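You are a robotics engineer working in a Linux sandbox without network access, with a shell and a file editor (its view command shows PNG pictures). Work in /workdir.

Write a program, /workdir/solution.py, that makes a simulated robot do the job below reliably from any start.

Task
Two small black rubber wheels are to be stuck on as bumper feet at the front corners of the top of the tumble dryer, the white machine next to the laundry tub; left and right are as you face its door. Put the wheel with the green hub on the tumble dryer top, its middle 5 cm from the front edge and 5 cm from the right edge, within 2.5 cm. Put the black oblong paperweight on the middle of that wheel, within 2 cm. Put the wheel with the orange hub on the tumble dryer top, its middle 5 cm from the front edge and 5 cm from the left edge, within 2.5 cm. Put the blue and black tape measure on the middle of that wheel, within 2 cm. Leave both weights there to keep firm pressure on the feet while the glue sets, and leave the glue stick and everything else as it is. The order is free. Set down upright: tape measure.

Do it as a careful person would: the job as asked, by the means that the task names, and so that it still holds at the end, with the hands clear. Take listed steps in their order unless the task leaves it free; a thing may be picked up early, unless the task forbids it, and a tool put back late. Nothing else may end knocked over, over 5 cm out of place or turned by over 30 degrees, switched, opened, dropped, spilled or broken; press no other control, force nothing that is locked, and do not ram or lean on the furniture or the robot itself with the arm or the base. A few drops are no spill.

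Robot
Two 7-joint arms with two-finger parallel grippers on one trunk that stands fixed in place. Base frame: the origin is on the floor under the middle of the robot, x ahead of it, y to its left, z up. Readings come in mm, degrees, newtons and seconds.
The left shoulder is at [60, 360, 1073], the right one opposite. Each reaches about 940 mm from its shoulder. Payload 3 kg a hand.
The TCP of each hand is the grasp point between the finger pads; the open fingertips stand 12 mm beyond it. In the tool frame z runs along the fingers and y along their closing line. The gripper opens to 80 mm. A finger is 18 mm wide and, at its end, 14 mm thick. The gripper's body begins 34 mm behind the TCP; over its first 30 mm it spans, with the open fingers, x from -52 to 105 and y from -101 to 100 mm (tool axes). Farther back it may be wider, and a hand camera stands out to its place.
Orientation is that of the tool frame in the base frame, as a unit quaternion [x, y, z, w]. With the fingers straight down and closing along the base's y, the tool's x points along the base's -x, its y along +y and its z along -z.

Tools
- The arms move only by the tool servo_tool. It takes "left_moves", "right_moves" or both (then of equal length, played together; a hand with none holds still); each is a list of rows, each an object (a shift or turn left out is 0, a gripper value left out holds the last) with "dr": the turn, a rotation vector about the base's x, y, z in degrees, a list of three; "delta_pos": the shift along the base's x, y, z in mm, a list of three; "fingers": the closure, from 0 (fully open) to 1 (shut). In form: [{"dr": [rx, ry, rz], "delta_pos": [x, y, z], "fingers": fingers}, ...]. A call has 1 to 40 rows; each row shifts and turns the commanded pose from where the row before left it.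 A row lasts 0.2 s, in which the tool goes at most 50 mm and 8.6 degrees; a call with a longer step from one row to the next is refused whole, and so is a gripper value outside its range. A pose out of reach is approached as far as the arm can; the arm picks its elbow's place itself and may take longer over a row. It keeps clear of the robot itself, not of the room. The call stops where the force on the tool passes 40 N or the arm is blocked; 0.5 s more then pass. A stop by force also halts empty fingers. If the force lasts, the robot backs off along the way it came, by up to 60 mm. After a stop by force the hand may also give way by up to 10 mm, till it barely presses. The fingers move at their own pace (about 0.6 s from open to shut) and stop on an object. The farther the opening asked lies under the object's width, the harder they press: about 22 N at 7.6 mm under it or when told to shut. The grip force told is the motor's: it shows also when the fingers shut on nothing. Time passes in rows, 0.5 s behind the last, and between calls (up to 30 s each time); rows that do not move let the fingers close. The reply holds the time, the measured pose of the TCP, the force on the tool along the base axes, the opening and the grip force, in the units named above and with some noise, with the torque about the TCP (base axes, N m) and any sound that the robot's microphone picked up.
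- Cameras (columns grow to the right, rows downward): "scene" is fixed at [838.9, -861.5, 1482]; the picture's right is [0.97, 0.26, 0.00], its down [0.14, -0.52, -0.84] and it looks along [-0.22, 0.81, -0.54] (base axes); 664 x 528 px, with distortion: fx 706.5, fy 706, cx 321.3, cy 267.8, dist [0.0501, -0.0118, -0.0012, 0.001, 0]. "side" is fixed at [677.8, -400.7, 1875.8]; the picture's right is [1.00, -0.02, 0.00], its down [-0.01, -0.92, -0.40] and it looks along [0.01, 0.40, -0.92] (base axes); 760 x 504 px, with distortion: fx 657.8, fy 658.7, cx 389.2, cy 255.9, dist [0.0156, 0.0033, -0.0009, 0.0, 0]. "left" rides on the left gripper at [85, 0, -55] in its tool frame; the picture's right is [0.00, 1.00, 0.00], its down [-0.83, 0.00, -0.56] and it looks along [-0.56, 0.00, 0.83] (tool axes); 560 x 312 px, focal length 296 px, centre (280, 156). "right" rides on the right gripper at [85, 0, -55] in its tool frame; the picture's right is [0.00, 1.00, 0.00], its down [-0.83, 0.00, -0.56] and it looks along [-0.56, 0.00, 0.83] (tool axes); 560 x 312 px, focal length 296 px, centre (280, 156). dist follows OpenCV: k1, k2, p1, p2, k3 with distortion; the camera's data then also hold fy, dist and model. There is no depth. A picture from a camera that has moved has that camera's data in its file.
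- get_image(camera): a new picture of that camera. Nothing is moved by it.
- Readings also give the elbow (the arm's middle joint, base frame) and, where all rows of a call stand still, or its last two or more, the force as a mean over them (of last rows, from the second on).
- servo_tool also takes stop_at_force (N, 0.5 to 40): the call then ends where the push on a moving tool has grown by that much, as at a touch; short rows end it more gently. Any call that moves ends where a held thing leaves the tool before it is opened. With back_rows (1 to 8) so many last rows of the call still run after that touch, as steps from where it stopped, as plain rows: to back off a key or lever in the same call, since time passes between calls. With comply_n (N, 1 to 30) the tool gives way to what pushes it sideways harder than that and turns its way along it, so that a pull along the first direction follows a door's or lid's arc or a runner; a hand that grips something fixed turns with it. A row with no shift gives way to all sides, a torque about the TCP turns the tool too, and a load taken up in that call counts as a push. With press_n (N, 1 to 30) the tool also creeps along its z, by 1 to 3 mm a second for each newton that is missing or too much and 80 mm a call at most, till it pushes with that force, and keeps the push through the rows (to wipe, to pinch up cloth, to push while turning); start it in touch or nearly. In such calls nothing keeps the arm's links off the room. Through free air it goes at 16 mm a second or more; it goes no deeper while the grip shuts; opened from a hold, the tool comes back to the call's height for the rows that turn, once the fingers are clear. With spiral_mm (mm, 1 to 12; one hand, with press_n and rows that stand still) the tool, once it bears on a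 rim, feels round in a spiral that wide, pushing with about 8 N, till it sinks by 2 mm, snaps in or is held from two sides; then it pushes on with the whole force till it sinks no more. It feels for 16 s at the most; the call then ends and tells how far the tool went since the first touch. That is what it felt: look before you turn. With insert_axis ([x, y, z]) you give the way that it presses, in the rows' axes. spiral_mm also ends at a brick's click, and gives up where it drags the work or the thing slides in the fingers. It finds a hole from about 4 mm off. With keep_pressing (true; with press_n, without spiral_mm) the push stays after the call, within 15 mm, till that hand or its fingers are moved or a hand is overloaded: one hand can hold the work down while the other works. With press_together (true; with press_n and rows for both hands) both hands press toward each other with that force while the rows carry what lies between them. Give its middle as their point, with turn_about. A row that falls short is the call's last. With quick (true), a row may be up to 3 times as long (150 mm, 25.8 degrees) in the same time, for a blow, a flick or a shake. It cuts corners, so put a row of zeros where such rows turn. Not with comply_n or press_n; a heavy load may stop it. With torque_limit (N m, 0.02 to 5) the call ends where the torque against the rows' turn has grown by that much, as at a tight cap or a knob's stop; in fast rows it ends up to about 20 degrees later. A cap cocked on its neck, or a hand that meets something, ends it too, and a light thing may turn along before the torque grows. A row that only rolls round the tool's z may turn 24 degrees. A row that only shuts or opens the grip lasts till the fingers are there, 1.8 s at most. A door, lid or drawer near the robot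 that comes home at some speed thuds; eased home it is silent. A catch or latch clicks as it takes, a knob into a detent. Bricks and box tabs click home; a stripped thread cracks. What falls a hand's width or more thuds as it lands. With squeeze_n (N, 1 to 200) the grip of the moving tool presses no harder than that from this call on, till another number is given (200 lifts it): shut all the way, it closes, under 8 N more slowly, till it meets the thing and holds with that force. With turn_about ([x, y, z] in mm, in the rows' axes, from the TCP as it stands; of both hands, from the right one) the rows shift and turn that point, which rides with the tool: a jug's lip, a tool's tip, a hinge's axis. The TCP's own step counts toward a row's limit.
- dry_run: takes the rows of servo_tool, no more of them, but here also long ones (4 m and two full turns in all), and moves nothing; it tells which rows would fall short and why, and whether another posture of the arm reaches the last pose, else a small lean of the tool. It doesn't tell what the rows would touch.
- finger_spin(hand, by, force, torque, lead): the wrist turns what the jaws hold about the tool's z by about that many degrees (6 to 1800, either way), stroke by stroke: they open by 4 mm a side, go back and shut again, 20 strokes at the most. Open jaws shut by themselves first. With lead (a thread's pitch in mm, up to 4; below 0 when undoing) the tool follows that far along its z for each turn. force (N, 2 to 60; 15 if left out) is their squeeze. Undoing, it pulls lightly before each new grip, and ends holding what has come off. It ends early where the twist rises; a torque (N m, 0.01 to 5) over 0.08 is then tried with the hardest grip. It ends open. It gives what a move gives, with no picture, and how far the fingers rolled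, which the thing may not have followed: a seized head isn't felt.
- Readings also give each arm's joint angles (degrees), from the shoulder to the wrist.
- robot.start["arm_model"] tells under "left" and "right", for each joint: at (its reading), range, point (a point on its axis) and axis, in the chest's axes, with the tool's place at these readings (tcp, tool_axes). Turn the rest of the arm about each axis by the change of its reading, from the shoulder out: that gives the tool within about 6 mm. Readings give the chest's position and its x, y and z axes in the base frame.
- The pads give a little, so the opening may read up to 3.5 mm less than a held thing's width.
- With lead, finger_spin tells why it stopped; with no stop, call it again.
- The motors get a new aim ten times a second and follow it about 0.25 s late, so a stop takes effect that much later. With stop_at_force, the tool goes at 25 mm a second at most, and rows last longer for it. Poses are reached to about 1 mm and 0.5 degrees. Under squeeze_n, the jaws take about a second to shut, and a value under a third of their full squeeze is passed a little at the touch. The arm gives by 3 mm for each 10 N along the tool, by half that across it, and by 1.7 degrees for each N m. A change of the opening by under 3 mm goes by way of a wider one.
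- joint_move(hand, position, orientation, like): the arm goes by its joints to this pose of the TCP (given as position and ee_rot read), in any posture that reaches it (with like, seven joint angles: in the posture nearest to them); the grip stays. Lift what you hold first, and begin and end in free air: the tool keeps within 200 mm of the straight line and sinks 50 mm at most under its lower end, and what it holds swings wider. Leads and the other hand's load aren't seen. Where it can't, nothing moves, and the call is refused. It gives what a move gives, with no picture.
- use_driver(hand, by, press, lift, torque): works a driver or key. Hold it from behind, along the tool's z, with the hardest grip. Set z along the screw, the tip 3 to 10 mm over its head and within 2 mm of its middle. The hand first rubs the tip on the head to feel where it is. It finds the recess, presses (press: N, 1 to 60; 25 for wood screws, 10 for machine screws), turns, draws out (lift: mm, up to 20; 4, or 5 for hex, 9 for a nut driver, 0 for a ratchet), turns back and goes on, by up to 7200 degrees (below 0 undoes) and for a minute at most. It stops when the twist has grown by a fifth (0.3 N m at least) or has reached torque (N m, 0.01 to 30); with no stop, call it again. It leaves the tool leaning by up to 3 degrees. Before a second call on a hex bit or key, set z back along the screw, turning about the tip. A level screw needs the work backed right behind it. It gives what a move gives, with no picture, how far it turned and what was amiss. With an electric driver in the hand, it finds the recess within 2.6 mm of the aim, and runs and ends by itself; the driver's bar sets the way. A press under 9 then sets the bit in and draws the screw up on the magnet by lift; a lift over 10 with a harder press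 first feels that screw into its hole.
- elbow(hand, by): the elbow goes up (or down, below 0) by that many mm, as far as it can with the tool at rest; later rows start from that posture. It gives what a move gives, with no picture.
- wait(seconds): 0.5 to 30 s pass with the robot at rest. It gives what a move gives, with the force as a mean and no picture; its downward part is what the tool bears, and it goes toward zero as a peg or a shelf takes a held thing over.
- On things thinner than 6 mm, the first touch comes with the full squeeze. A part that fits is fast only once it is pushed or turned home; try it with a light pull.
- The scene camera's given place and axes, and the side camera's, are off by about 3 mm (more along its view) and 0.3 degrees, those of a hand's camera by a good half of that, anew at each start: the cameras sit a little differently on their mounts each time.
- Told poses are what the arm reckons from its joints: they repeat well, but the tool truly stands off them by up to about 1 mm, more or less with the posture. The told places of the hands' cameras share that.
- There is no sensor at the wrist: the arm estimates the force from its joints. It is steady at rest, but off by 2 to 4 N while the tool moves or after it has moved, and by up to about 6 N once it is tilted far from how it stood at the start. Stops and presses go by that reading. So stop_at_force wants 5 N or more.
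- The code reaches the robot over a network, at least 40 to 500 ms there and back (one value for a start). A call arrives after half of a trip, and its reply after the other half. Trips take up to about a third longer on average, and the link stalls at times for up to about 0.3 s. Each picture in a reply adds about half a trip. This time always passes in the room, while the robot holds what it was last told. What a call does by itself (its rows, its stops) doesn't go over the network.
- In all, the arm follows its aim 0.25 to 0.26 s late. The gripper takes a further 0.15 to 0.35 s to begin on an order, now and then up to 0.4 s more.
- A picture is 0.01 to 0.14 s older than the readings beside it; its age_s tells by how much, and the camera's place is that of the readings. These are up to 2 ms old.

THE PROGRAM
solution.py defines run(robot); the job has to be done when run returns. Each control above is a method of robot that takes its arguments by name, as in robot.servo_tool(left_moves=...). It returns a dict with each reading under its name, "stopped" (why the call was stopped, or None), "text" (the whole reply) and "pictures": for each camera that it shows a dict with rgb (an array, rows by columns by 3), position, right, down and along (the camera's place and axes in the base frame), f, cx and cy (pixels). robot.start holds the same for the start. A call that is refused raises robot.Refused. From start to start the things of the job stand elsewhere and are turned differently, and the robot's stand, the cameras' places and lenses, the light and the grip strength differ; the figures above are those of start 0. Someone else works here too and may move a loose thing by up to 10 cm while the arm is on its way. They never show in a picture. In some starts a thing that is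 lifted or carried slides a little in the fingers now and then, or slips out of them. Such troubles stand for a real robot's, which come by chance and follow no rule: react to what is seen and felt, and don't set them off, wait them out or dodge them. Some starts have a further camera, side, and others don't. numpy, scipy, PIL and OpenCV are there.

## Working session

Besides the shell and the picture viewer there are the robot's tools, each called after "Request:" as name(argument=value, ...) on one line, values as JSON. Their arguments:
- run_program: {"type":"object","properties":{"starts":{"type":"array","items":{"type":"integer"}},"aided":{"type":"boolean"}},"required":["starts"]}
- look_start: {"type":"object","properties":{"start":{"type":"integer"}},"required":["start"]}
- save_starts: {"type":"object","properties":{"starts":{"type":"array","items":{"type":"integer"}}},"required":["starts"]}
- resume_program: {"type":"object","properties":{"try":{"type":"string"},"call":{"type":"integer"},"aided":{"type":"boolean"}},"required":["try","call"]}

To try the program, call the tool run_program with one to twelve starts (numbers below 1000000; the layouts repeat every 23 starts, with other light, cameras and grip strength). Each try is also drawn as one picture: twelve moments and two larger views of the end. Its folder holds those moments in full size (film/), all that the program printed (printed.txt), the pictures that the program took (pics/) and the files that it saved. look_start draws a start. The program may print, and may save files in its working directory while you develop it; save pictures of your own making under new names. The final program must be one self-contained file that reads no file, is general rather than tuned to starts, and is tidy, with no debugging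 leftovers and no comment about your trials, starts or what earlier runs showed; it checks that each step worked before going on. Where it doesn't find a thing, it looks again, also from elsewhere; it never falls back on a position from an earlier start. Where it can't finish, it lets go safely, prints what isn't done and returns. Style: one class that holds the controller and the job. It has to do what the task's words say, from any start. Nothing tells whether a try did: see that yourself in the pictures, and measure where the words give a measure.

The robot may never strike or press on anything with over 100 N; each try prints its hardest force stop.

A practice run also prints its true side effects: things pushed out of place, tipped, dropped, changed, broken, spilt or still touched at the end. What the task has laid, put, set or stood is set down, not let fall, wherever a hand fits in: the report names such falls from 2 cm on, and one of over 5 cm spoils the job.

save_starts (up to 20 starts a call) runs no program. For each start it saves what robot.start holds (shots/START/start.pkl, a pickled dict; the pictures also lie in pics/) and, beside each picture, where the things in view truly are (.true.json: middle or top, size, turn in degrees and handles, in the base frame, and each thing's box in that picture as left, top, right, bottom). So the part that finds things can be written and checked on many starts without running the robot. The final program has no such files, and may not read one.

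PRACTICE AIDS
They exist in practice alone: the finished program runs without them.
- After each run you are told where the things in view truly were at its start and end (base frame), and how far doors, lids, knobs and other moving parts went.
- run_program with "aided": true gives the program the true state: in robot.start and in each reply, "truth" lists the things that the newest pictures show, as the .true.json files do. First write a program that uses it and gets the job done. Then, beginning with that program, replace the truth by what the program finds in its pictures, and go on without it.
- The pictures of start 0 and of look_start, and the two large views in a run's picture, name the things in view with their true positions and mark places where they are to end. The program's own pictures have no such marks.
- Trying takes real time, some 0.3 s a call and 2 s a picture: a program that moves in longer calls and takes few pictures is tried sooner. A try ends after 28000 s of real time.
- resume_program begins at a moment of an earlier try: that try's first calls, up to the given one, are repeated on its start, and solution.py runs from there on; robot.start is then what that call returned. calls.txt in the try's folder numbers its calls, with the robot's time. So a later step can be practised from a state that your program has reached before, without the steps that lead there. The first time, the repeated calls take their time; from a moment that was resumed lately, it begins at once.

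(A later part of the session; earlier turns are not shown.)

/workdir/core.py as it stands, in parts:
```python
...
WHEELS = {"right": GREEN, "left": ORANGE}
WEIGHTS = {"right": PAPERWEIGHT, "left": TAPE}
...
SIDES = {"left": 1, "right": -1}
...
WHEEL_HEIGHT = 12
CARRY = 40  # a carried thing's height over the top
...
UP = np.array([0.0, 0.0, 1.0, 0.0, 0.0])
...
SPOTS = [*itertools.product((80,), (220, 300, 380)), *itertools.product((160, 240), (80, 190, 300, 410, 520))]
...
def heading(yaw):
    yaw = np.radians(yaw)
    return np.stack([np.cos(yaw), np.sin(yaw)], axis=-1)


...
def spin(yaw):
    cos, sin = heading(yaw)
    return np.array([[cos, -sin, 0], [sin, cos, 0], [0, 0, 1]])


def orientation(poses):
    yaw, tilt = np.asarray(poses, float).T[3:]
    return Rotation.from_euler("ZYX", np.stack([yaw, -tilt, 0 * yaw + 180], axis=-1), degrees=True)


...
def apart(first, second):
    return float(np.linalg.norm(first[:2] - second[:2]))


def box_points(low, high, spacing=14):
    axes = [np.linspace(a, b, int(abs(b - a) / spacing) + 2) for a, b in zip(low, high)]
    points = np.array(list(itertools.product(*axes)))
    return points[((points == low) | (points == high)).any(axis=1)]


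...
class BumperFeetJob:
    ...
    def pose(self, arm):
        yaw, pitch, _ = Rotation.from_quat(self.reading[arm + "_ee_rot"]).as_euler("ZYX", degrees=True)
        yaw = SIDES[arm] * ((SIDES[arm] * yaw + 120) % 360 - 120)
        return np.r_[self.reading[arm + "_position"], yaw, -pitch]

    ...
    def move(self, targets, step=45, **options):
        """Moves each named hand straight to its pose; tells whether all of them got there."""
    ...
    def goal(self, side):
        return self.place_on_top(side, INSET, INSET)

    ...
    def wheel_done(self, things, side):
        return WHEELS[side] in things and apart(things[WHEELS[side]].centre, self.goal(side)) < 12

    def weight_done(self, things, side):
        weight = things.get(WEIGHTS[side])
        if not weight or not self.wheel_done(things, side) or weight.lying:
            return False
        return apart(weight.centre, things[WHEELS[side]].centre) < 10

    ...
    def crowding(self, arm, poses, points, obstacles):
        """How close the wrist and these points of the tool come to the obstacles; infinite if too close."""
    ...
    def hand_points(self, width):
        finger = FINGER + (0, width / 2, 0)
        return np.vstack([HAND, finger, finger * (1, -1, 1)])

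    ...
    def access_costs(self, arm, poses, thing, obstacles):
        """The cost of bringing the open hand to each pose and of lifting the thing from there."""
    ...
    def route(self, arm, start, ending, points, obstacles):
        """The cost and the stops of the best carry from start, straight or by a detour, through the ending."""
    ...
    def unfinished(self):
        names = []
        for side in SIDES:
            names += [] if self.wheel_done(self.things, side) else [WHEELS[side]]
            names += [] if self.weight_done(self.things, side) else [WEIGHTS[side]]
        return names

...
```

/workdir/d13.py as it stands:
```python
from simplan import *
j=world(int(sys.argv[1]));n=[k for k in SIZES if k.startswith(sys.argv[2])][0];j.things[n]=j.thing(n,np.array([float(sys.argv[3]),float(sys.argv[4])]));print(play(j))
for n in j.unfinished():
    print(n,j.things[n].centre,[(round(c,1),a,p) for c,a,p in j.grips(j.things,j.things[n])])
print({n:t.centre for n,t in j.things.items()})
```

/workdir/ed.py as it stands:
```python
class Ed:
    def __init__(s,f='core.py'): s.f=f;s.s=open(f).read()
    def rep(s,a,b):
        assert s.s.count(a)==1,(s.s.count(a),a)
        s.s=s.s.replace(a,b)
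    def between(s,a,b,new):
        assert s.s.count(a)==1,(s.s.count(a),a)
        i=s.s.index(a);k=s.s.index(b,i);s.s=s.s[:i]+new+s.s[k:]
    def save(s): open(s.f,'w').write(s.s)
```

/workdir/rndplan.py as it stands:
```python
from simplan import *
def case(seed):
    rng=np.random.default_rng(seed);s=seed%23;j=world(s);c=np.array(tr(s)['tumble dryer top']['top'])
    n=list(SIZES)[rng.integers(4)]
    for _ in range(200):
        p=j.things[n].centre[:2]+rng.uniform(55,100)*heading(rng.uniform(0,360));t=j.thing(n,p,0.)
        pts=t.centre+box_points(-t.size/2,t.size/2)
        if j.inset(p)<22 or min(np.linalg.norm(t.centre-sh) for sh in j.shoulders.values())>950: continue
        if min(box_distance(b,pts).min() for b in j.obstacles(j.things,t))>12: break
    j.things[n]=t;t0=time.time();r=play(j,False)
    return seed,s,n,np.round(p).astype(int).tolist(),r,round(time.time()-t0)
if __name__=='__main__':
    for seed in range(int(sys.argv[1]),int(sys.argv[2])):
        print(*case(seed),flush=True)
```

View /workdir/v/a.png

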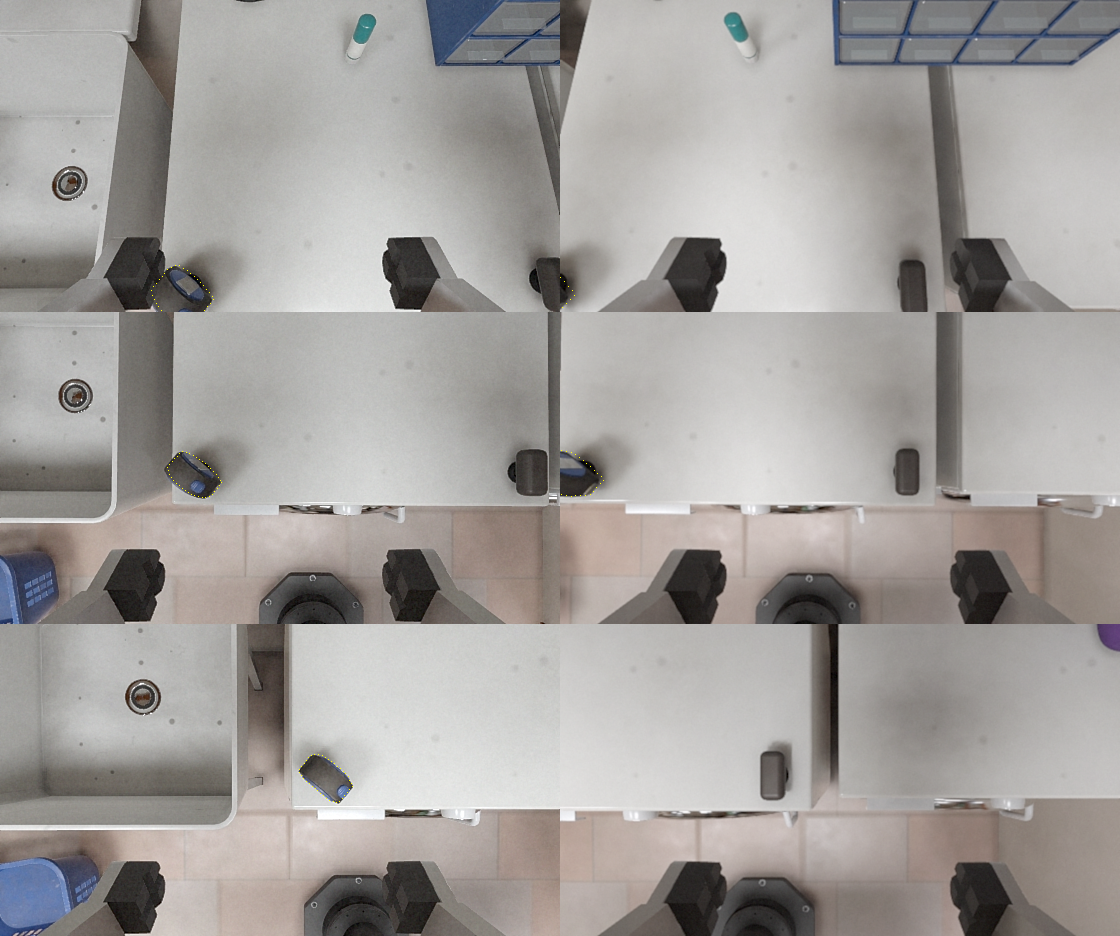

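```bash
cd /workdir && sed -n '/    def route/,/# ---.*the job/p' core.py
```

```text
    def route(self, arm, start, ending, points, obstacles):
        """The cost and the stops of the best carry from start, straight or by a detour, through the ending."""
        best = (np.inf, None)
        for via in [None, *self.spots()]:
            stops = [start, *ending]
            if via is not None:
                share = apart(start, via) / (apart(start, via) + apart(via, ending[0]) + 1)
                stops.insert(1, np.r_[via, (start + share * (ending[0] - start))[2:]])
            legs = list(zip(stops, stops[1:]))
            poses = np.vstack([np.linspace(a, b, 2 + int(apart(a, b) / 25))[1:] for a, b in legs])
            cost = sum(apart(a, b) for a, b in legs) / 150 + self.strain(arm, poses).max() / 2
            if cost < best[0]:
                cost += self.crowding(arm, poses, points, obstacles).max() / 2
                best = min(best, (cost, stops), key=lambda option: option[0])
        return best

    def plan(self, things, name, place, grips, side=None):
        """The best way to move a thing to that place, onto the wheel of that side if one is given."""
        thing = things[name]
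        lift = WHEEL_HEIGHT if side else 0
        obstacles = [box for box in self.obstacles(things, thing) if not side or box is not things[WHEELS[side]]]
        best = None
        for cost, arm, grip in grips:
            back = apart(grip, thing.centre)
            if (best and cost > best.cost) or (side and back > 10):
                continue
            yaws = SIDES[arm] * np.arange(-60, 100, 10)
            puts = np.array([[*place - back * heading(yaw), grip[2] - thing.lift + lift, yaw, grip[4]] for yaw in yaws])
            hanging = box_points(-thing.size / 2 - (0, 0, 20), thing.size / 2) @ spin(thing.yaw).T
            load = orientation(grip).inv().apply(thing.centre + hanging - grip[:3])
            costs = self.access_costs(arm, puts, thing, obstacles) + self.crowding(arm, puts, load, obstacles)
            k = np.argmin(costs + abs(yaws - grip[3]) / 90)
            if not np.isfinite(costs[k]):
                continue
            ending = [puts[k] + (CARRY - lift) * UP]
            if side:
                ending.insert(0, ending[0] - 80 * np.r_[self.top[side].out, 0, 0, 0])
            points = np.vstack([self.hand_points(thing.size[1]), load])
            carry, stops = self.route(arm, grip + (CARRY - thing.lift) * UP, ending, points, obstacles)
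            if stops and (not best or cost + costs[k] + carry < best.cost):
                result = self.thing(name, place, yaws[k], lift=lift)
                best = SimpleNamespace(
                    cost=cost + costs[k] + carry, arm=arm, thing=thing, grip=grip, stops=stops, side=side, result=result)
        return best

    def next_step(self, things):
        """The easiest move that does a step of the job, or None."""
        moves = []
        for side in SIDES:
            wheel, weight = things.get(WHEELS[side]), things.get(WEIGHTS[side])
            if wheel and not self.wheel_done(things, side):
                moves.append(self.plan(things, wheel.name, self.goal(side), self.grips(things, wheel)))
            elif wheel and weight and not self.weight_done(things, side):
                moves.append(self.plan(things, weight.name, wheel.centre[:2], self.grips(things, weight), side))
        return min(filter(None, moves), key=lambda move: move.cost, default=None)

    def unfinished(self):
        names = []
        for side in SIDES:
            names += [] if self.wheel_done(self.things, side) else [WHEELS[side]]
            names += [] if self.weight_done(self.things, side) else [WEIGHTS[side]]
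        return names

    def choose_move(self):
        """A step of the job if one is easy; else maybe a move that clears its way or brings a thing nearer."""
        direct = self.next_step(self.things)
        if direct and direct.cost < 18:
            return direct
        moves = [direct] if direct else []
        for thing in [self.things[name] for name in self.unfinished() if name in self.things]:
            grips = self.grips(self.things, thing)
            parked = min(apart(thing.centre, spot) for spot in self.spots()) < 10
            asides = filter(None, (self.plan(self.things, thing.name, spot, grips) for spot in self.spots()))
            for aside in sorted(asides, key=lambda move: move.cost)[:8]:
                then = self.next_step({**self.things, thing.name: aside.result})
                if then or not parked:
                    aside.cost += 3 + (then.cost if then else 100)
                    moves.append(aside)
        return min(moves, key=lambda move: move.cost, default=None)

    # ------------------------------------------------------------- the job
```

```bash
cd /workdir && cat > e1.py <<'E'
from ed import Ed
e=Ed()
e.between("    def plan(self, things","    # ------------------------------------------------------------- the job",'''    def plan_with(self, things, thing, place, side, grip):
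        """The move that begins with this grip and puts the thing down at its best yaw, or None."""
        arm, back, lift = grip.arm, apart(grip.pose, thing.centre), WHEEL_HEIGHT if side else 0
        if side and back > 10:
            return None
        yaws = SIDES[arm] * np.arange(-60, 100, 10)
        puts = np.array([[*place - back * heading(yaw), grip.pose[2] - thing.lift, yaw, grip.pose[4]] for yaw in yaws])
        ends = [puts - np.r_[BESIDE * self.top[side].out, 0, 0, 0], puts] if side else [puts]
        hanging = box_points(-thing.size / 2 - (0, 0, 20), thing.size / 2) @ spin(thing.yaw).T
        load = orientation(grip.pose).inv().apply(thing.centre + hanging - grip.pose[:3])
        obstacles = [box for box in self.obstacles(things, thing) if not side or box is not things[WHEELS[side]]]
        costs = np.max([self.access_costs(arm, end, thing, obstacles) + self.crowding(arm, end, load, obstacles) for end in ends], axis=0)
        k = np.argmin(costs + abs(yaws - grip.pose[3]) / 90)
        if not np.isfinite(costs[k]):
            return None
        start, ending = grip.pose + (CARRY - thing.lift) * UP, [end[k] + CARRY * UP for end in ends]
        carry, stops = self.route(arm, start, ending, np.vstack([self.hand_points(thing.size[1]), load]), obstacles)
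        return stops and SimpleNamespace(
            cost=grip.cost + costs[k] + carry, arm=arm, thing=thing, grip=grip.pose, stops=stops, side=side,
            result=self.thing(thing.name, place, yaws[k], lift=lift))

    def plan(self, things, thing, place, grips, side=None):
        """The best way to move a thing to that place, onto the wheel of that side if one is given."""
        best = None
        for grip in grips:
            if not best or grip.cost < best.cost:
                best = cheapest([best, self.plan_with(things, thing, place, side, grip)])
        if best and self.hinders(things, best.result):
            best.cost += 50
        return best

    def hinders(self, things, thing):
        """Whether the thing, where it is, takes the room needed to grip another that is not yet in place."""
        others = {name: other for name, other in things.items() if name != thing.name}
        together = {**others, thing.name: thing}
        waiting = [others[name] for name in self.unfinished(together) if name in others]
        near = [other for other in waiting if apart(other.centre, thing.centre) < 160]
        return any(not self.grips(together, other) and self.grips(others, other) for other in near)

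    def next_step(self, things):
        """The easiest move that does a step of the job, or None."""
        moves = []
        for side in SIDES:
            wheel, weight = things.get(WHEELS[side]), things.get(WEIGHTS[side])
            if wheel and not self.wheel_done(things, side):
                moves.append(self.plan(things, wheel, self.goal(side), self.grips(things, wheel)))
            elif wheel and weight and not self.weight_done(things, side):
                moves.append(self.plan(things, weight, wheel.centre[:2], self.grips(things, weight), side))
        return cheapest(moves)

    def choose_move(self):
        """A step of the job if one is easy; else maybe a move that clears its way or brings a thing nearer."""
        things = self.things
        moves = [self.next_step(things)]
        if moves[0] and moves[0].cost < 18:
            return moves[0]
        for thing in things.values():
            if thing.name not in self.unfinished(things) and not self.hinders(things, thing):
                continue
            grips = self.grips(things, thing)
            spots = [spot for spot in self.spots() if apart(spot, thing.centre) > 15]
            asides = filter(None, (self.plan(things, thing, spot, grips) for spot in spots))
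            for aside in sorted(asides, key=lambda move: move.cost)[:8]:
                then = self.next_step({**things, thing.name: aside.result})
                if then or len(spots) == len(SPOTS):  # going from spot to spot has to lead to something
                    aside.cost += 3 + (then.cost if then else 100)
                    moves.append(aside)
        return cheapest(moves)

''')
e.rep('''    def reach_offset(''','''    def unfinished(self, things):
        wheels = [WHEELS[side] for side in SIDES if not self.wheel_done(things, side)]
        return wheels + [WEIGHTS[side] for side in SIDES if not self.weight_done(things, side)]

    def reach_offset(''')
e.rep("missing = self.unfinished() if","missing = self.unfinished(self.things) if")
e.rep('''            found += [(costs[k], arm, poses[k]) for k in np.argsort(costs)[:4] if np.isfinite(costs[k])]
        return found
''','''            found += [SimpleNamespace(cost=costs[k], arm=arm, pose=poses[k]) for k in np.argsort(costs)[:4]]
        return [grip for grip in found if np.isfinite(grip.cost)]
''')
e.rep('''def hull_points(name):''','''def cheapest(moves):
    return min(filter(None, moves), key=lambda move: move.cost, default=None)


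def hull_points(name):''')
e.rep('''SLIDE = 8 ''','''BESIDE = 80  # how far from its wheel a carried weight stops for a last check
SLIDE = 8 ''')
e.save()
E
python3 e1.py; sed -i 's/j.unfinished()/j.unfinished(j.things)/' simplan.py d13.py; sed -i 's/\[(round(c,1),a,p) for c,a,p in j.grips(j.things,j.things\[n\])\]/j.grips(j.things,j.things[n])/' d13.py; export OMP_NUM_THREADS=1; python3 d13.py 7 gr 764 -89 & python3 simplan.py 4 9 22 18 21 7 > o.txt; wait; cat o.txt
```

```text
   orange  left  cost  2.7 [692  -3 -20   0] back 0 -> [720 160  20] t 2.2
   tape m  left  cost  4.3 [862 137   0  20] back 0 -> [720  80 -10] [720 160 -10] t 1.5
   paperw  right cost  6.8 [ 738 -278    0    5] back 0 -> [ 830 -310    0] t 16.7
   green   right cost  2.3 [764 -89  10   0] back 0 -> [ 750 -170    4] [ 720 -340  -10] t 2.0
   paperw  right cost  2.5 [ 830 -310    0    5] back 0 -> [ 720 -260    0] [ 720 -340    0] t 0.2
(5, [])
{'green wheel': array([ 720., -340.,  856.]), 'orange wheel': array([720., 160., 856.]), 'paperweight': array([ 720., -340.,  876.]), 'tape measure': array([720. , 160. , 895.5])}
4
   orange  left  cost  1.3 [729 108 -10   0] back 0 -> [620 260   0] t 1.8
   green   right cost  1.6 [734 -70  10   0] back 0 -> [ 620 -240    0] t 1.2
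   tape m  left  cost  3.6 [845 239   0  10] back 0 -> [620 180   0] [620 260   0] t 0.4
   paperw  right cost 30.7 [894 -11   0  50] back 23 -> [730  10 -17] [708  18 -20] t 6.0
   paperw  left  cost  4.1 [730  10 -20  15] back 0 -> [ 620 -160  -40] [ 620 -240  -40] t 0.6
    (5, [])
9
   green   right cost  1.5 [ 723 -120   10    0] back 0 -> [ 620 -290    0] t 2.0
   orange  left  cost  1.7 [707  25 -20   0] back 0 -> [620 210 -10] t 1.4
   tape m  left  cost  3.3 [831 219   0   5] back 0 -> [620 130 -10] [620 210 -10] t 0.4
   paperw  right cost 27.3 [ 895 -294    0   50] back 8 -> [ 810 -260  -19] [ 616 -203  -60] [ 616 -283  -60] t 5.3
    (4, [])
22
   green   right cost 14.7 [ 909 -118  -10   35] back 0 -> [ 670 -290  -50] t 0.2
   paperw  right cost 11.3 [ 916 -236    0   40] back 0 -> [ 670 -210  -50] [ 670 -290  -50] t 0.3
   tape m  left  cost 20.0 [816  84   0  20] back 0 -> [860 180   0] t 4.9
   orange  right cost 13.5 [894  -3  20  45] back 0 -> [670 210  10] t 0.3
   tape m  left  cost  4.2 [860 180   0  15] back 0 -> [670 130 -10] [670 210 -10] t 0.3
    (5, [])
18
   green   right cost  5.2 [ 861 -160    0   15] back 0 -> [ 780 -310   -6] [ 670 -340  -10] t 0.6
   paperw  right cost  6.1 [ 889 -369    0   20] back 0 -> [ 670 -260  -10] [ 670 -340  -10] t 0.4
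   tape m  right cost 10.7 [762 -58   0   5] back 0 -> [ 700 -170   10] t 7.4
   orange  right cost  5.6 [854 -32  20  30] back 0 -> [670 160  30] t 0.4
   tape m  right cost  3.6 [ 700 -170   10   10] back 0 -> [670  80  30] [670 160  30] t 0.4
    (5, [])
21
   green   right cost  1.7 [725 -85  10   0] back 0 -> [ 670 -290    0] t 1.8
   paperw  right cost 10.6 [884 -84   0  35] back 0 -> [ 670 -210  -50] [ 670 -290  -50] t 1.1
   tape m  left  cost  8.1 [655 141   0   0] back 0 -> [780 180   0] t 25.9
   orange  left  cost  3.6 [717  34 -20   0] back 0 -> [670 210  20] t 1.1
   tape m  left  cost  1.8 [780 180   0   0] back 0 -> [670 130 -10] [670 210 -10] t 0.2
    (5, [])
7
   orange  left  cost  2.7 [692  -3 -20   0] back 0 -> [720 160  20] t 2.0
   tape m  left  cost  4.3 [862 137   0  20] back 0 -> [720  80 -10] [720 160 -10] t 1.2
   paperw  right cost  6.4 [ 738 -278    0    5] back 0 -> [ 830 -200    0] t 19.4
   green   right cost  1.5 [ 702 -130   10    0] back 0 -> [ 720 -340  -10] t 0.9
   paperw  right cost  2.6 [ 830 -200    0    5] back 0 -> [ 720 -260    0] [ 720 -340    0] t 0.2
    (5, [])
```

```bash
cd /workdir && cat > e1.py <<'E'
from ed import Ed
e=Ed()
e.between("        things = self.things\n        moves = [self.next_step","    # ------------------------------------------------------------- the job",'''        things = self.things
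        best = self.next_step(things)
        if best and best.cost < 18:
            return best
        asides = []
        for thing in things.values():
            if thing.name in self.unfinished(things) or self.hinders(things, thing):
                grips = self.grips(things, thing)
                moves = [self.plan(things, thing, spot, grips) for spot in self.spots() if apart(spot, thing.centre) > 15]
                asides += sorted(filter(None, moves), key=by_cost)[:8]
        for aside in sorted(asides, key=by_cost):
            if best and aside.cost + 4 > best.cost:
                break
            then = self.next_step({**things, aside.thing.name: aside.result})
            parked = any(apart(spot, aside.thing.centre) <= 15 for spot in self.spots())
            if then or not parked:
                aside.cost += 3 + (then.cost if then else 100)
                best = cheapest([best, aside])
        return best

''')
e.rep('''def cheapest(moves):
    return min(filter(None, moves), key=lambda move: move.cost, default=None)
''','''def by_cost(move):
    return move.cost


def cheapest(moves):
    return min(filter(None, moves), key=by_cost, default=None)
''')
e.save()
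E
python3 e1.py; export OMP_NUM_THREADS=1; python3 simplan.py 21 | tail -7; cat core.py dev_tail.py > solution.py;  nohup python3 rndplan.py 0 230 > rnd1.txt 2>&1 &
```

```text
21
   green   right cost  1.7 [725 -85  10   0] back 0 -> [ 670 -290    0] t 1.7
   paperw  right cost 10.6 [884 -84   0  35] back 0 -> [ 670 -210  -50] [ 670 -290  -50] t 1.1
   tape m  left  cost  8.1 [655 141   0   0] back 0 -> [780 180   0] t 17.9
   orange  left  cost  3.6 [717  34 -20   0] back 0 -> [670 210  20] t 1.0
   tape m  left  cost  1.8 [780 180   0   0] back 0 -> [670 130 -10] [670 210 -10] t 0.2
    (5, [])
```

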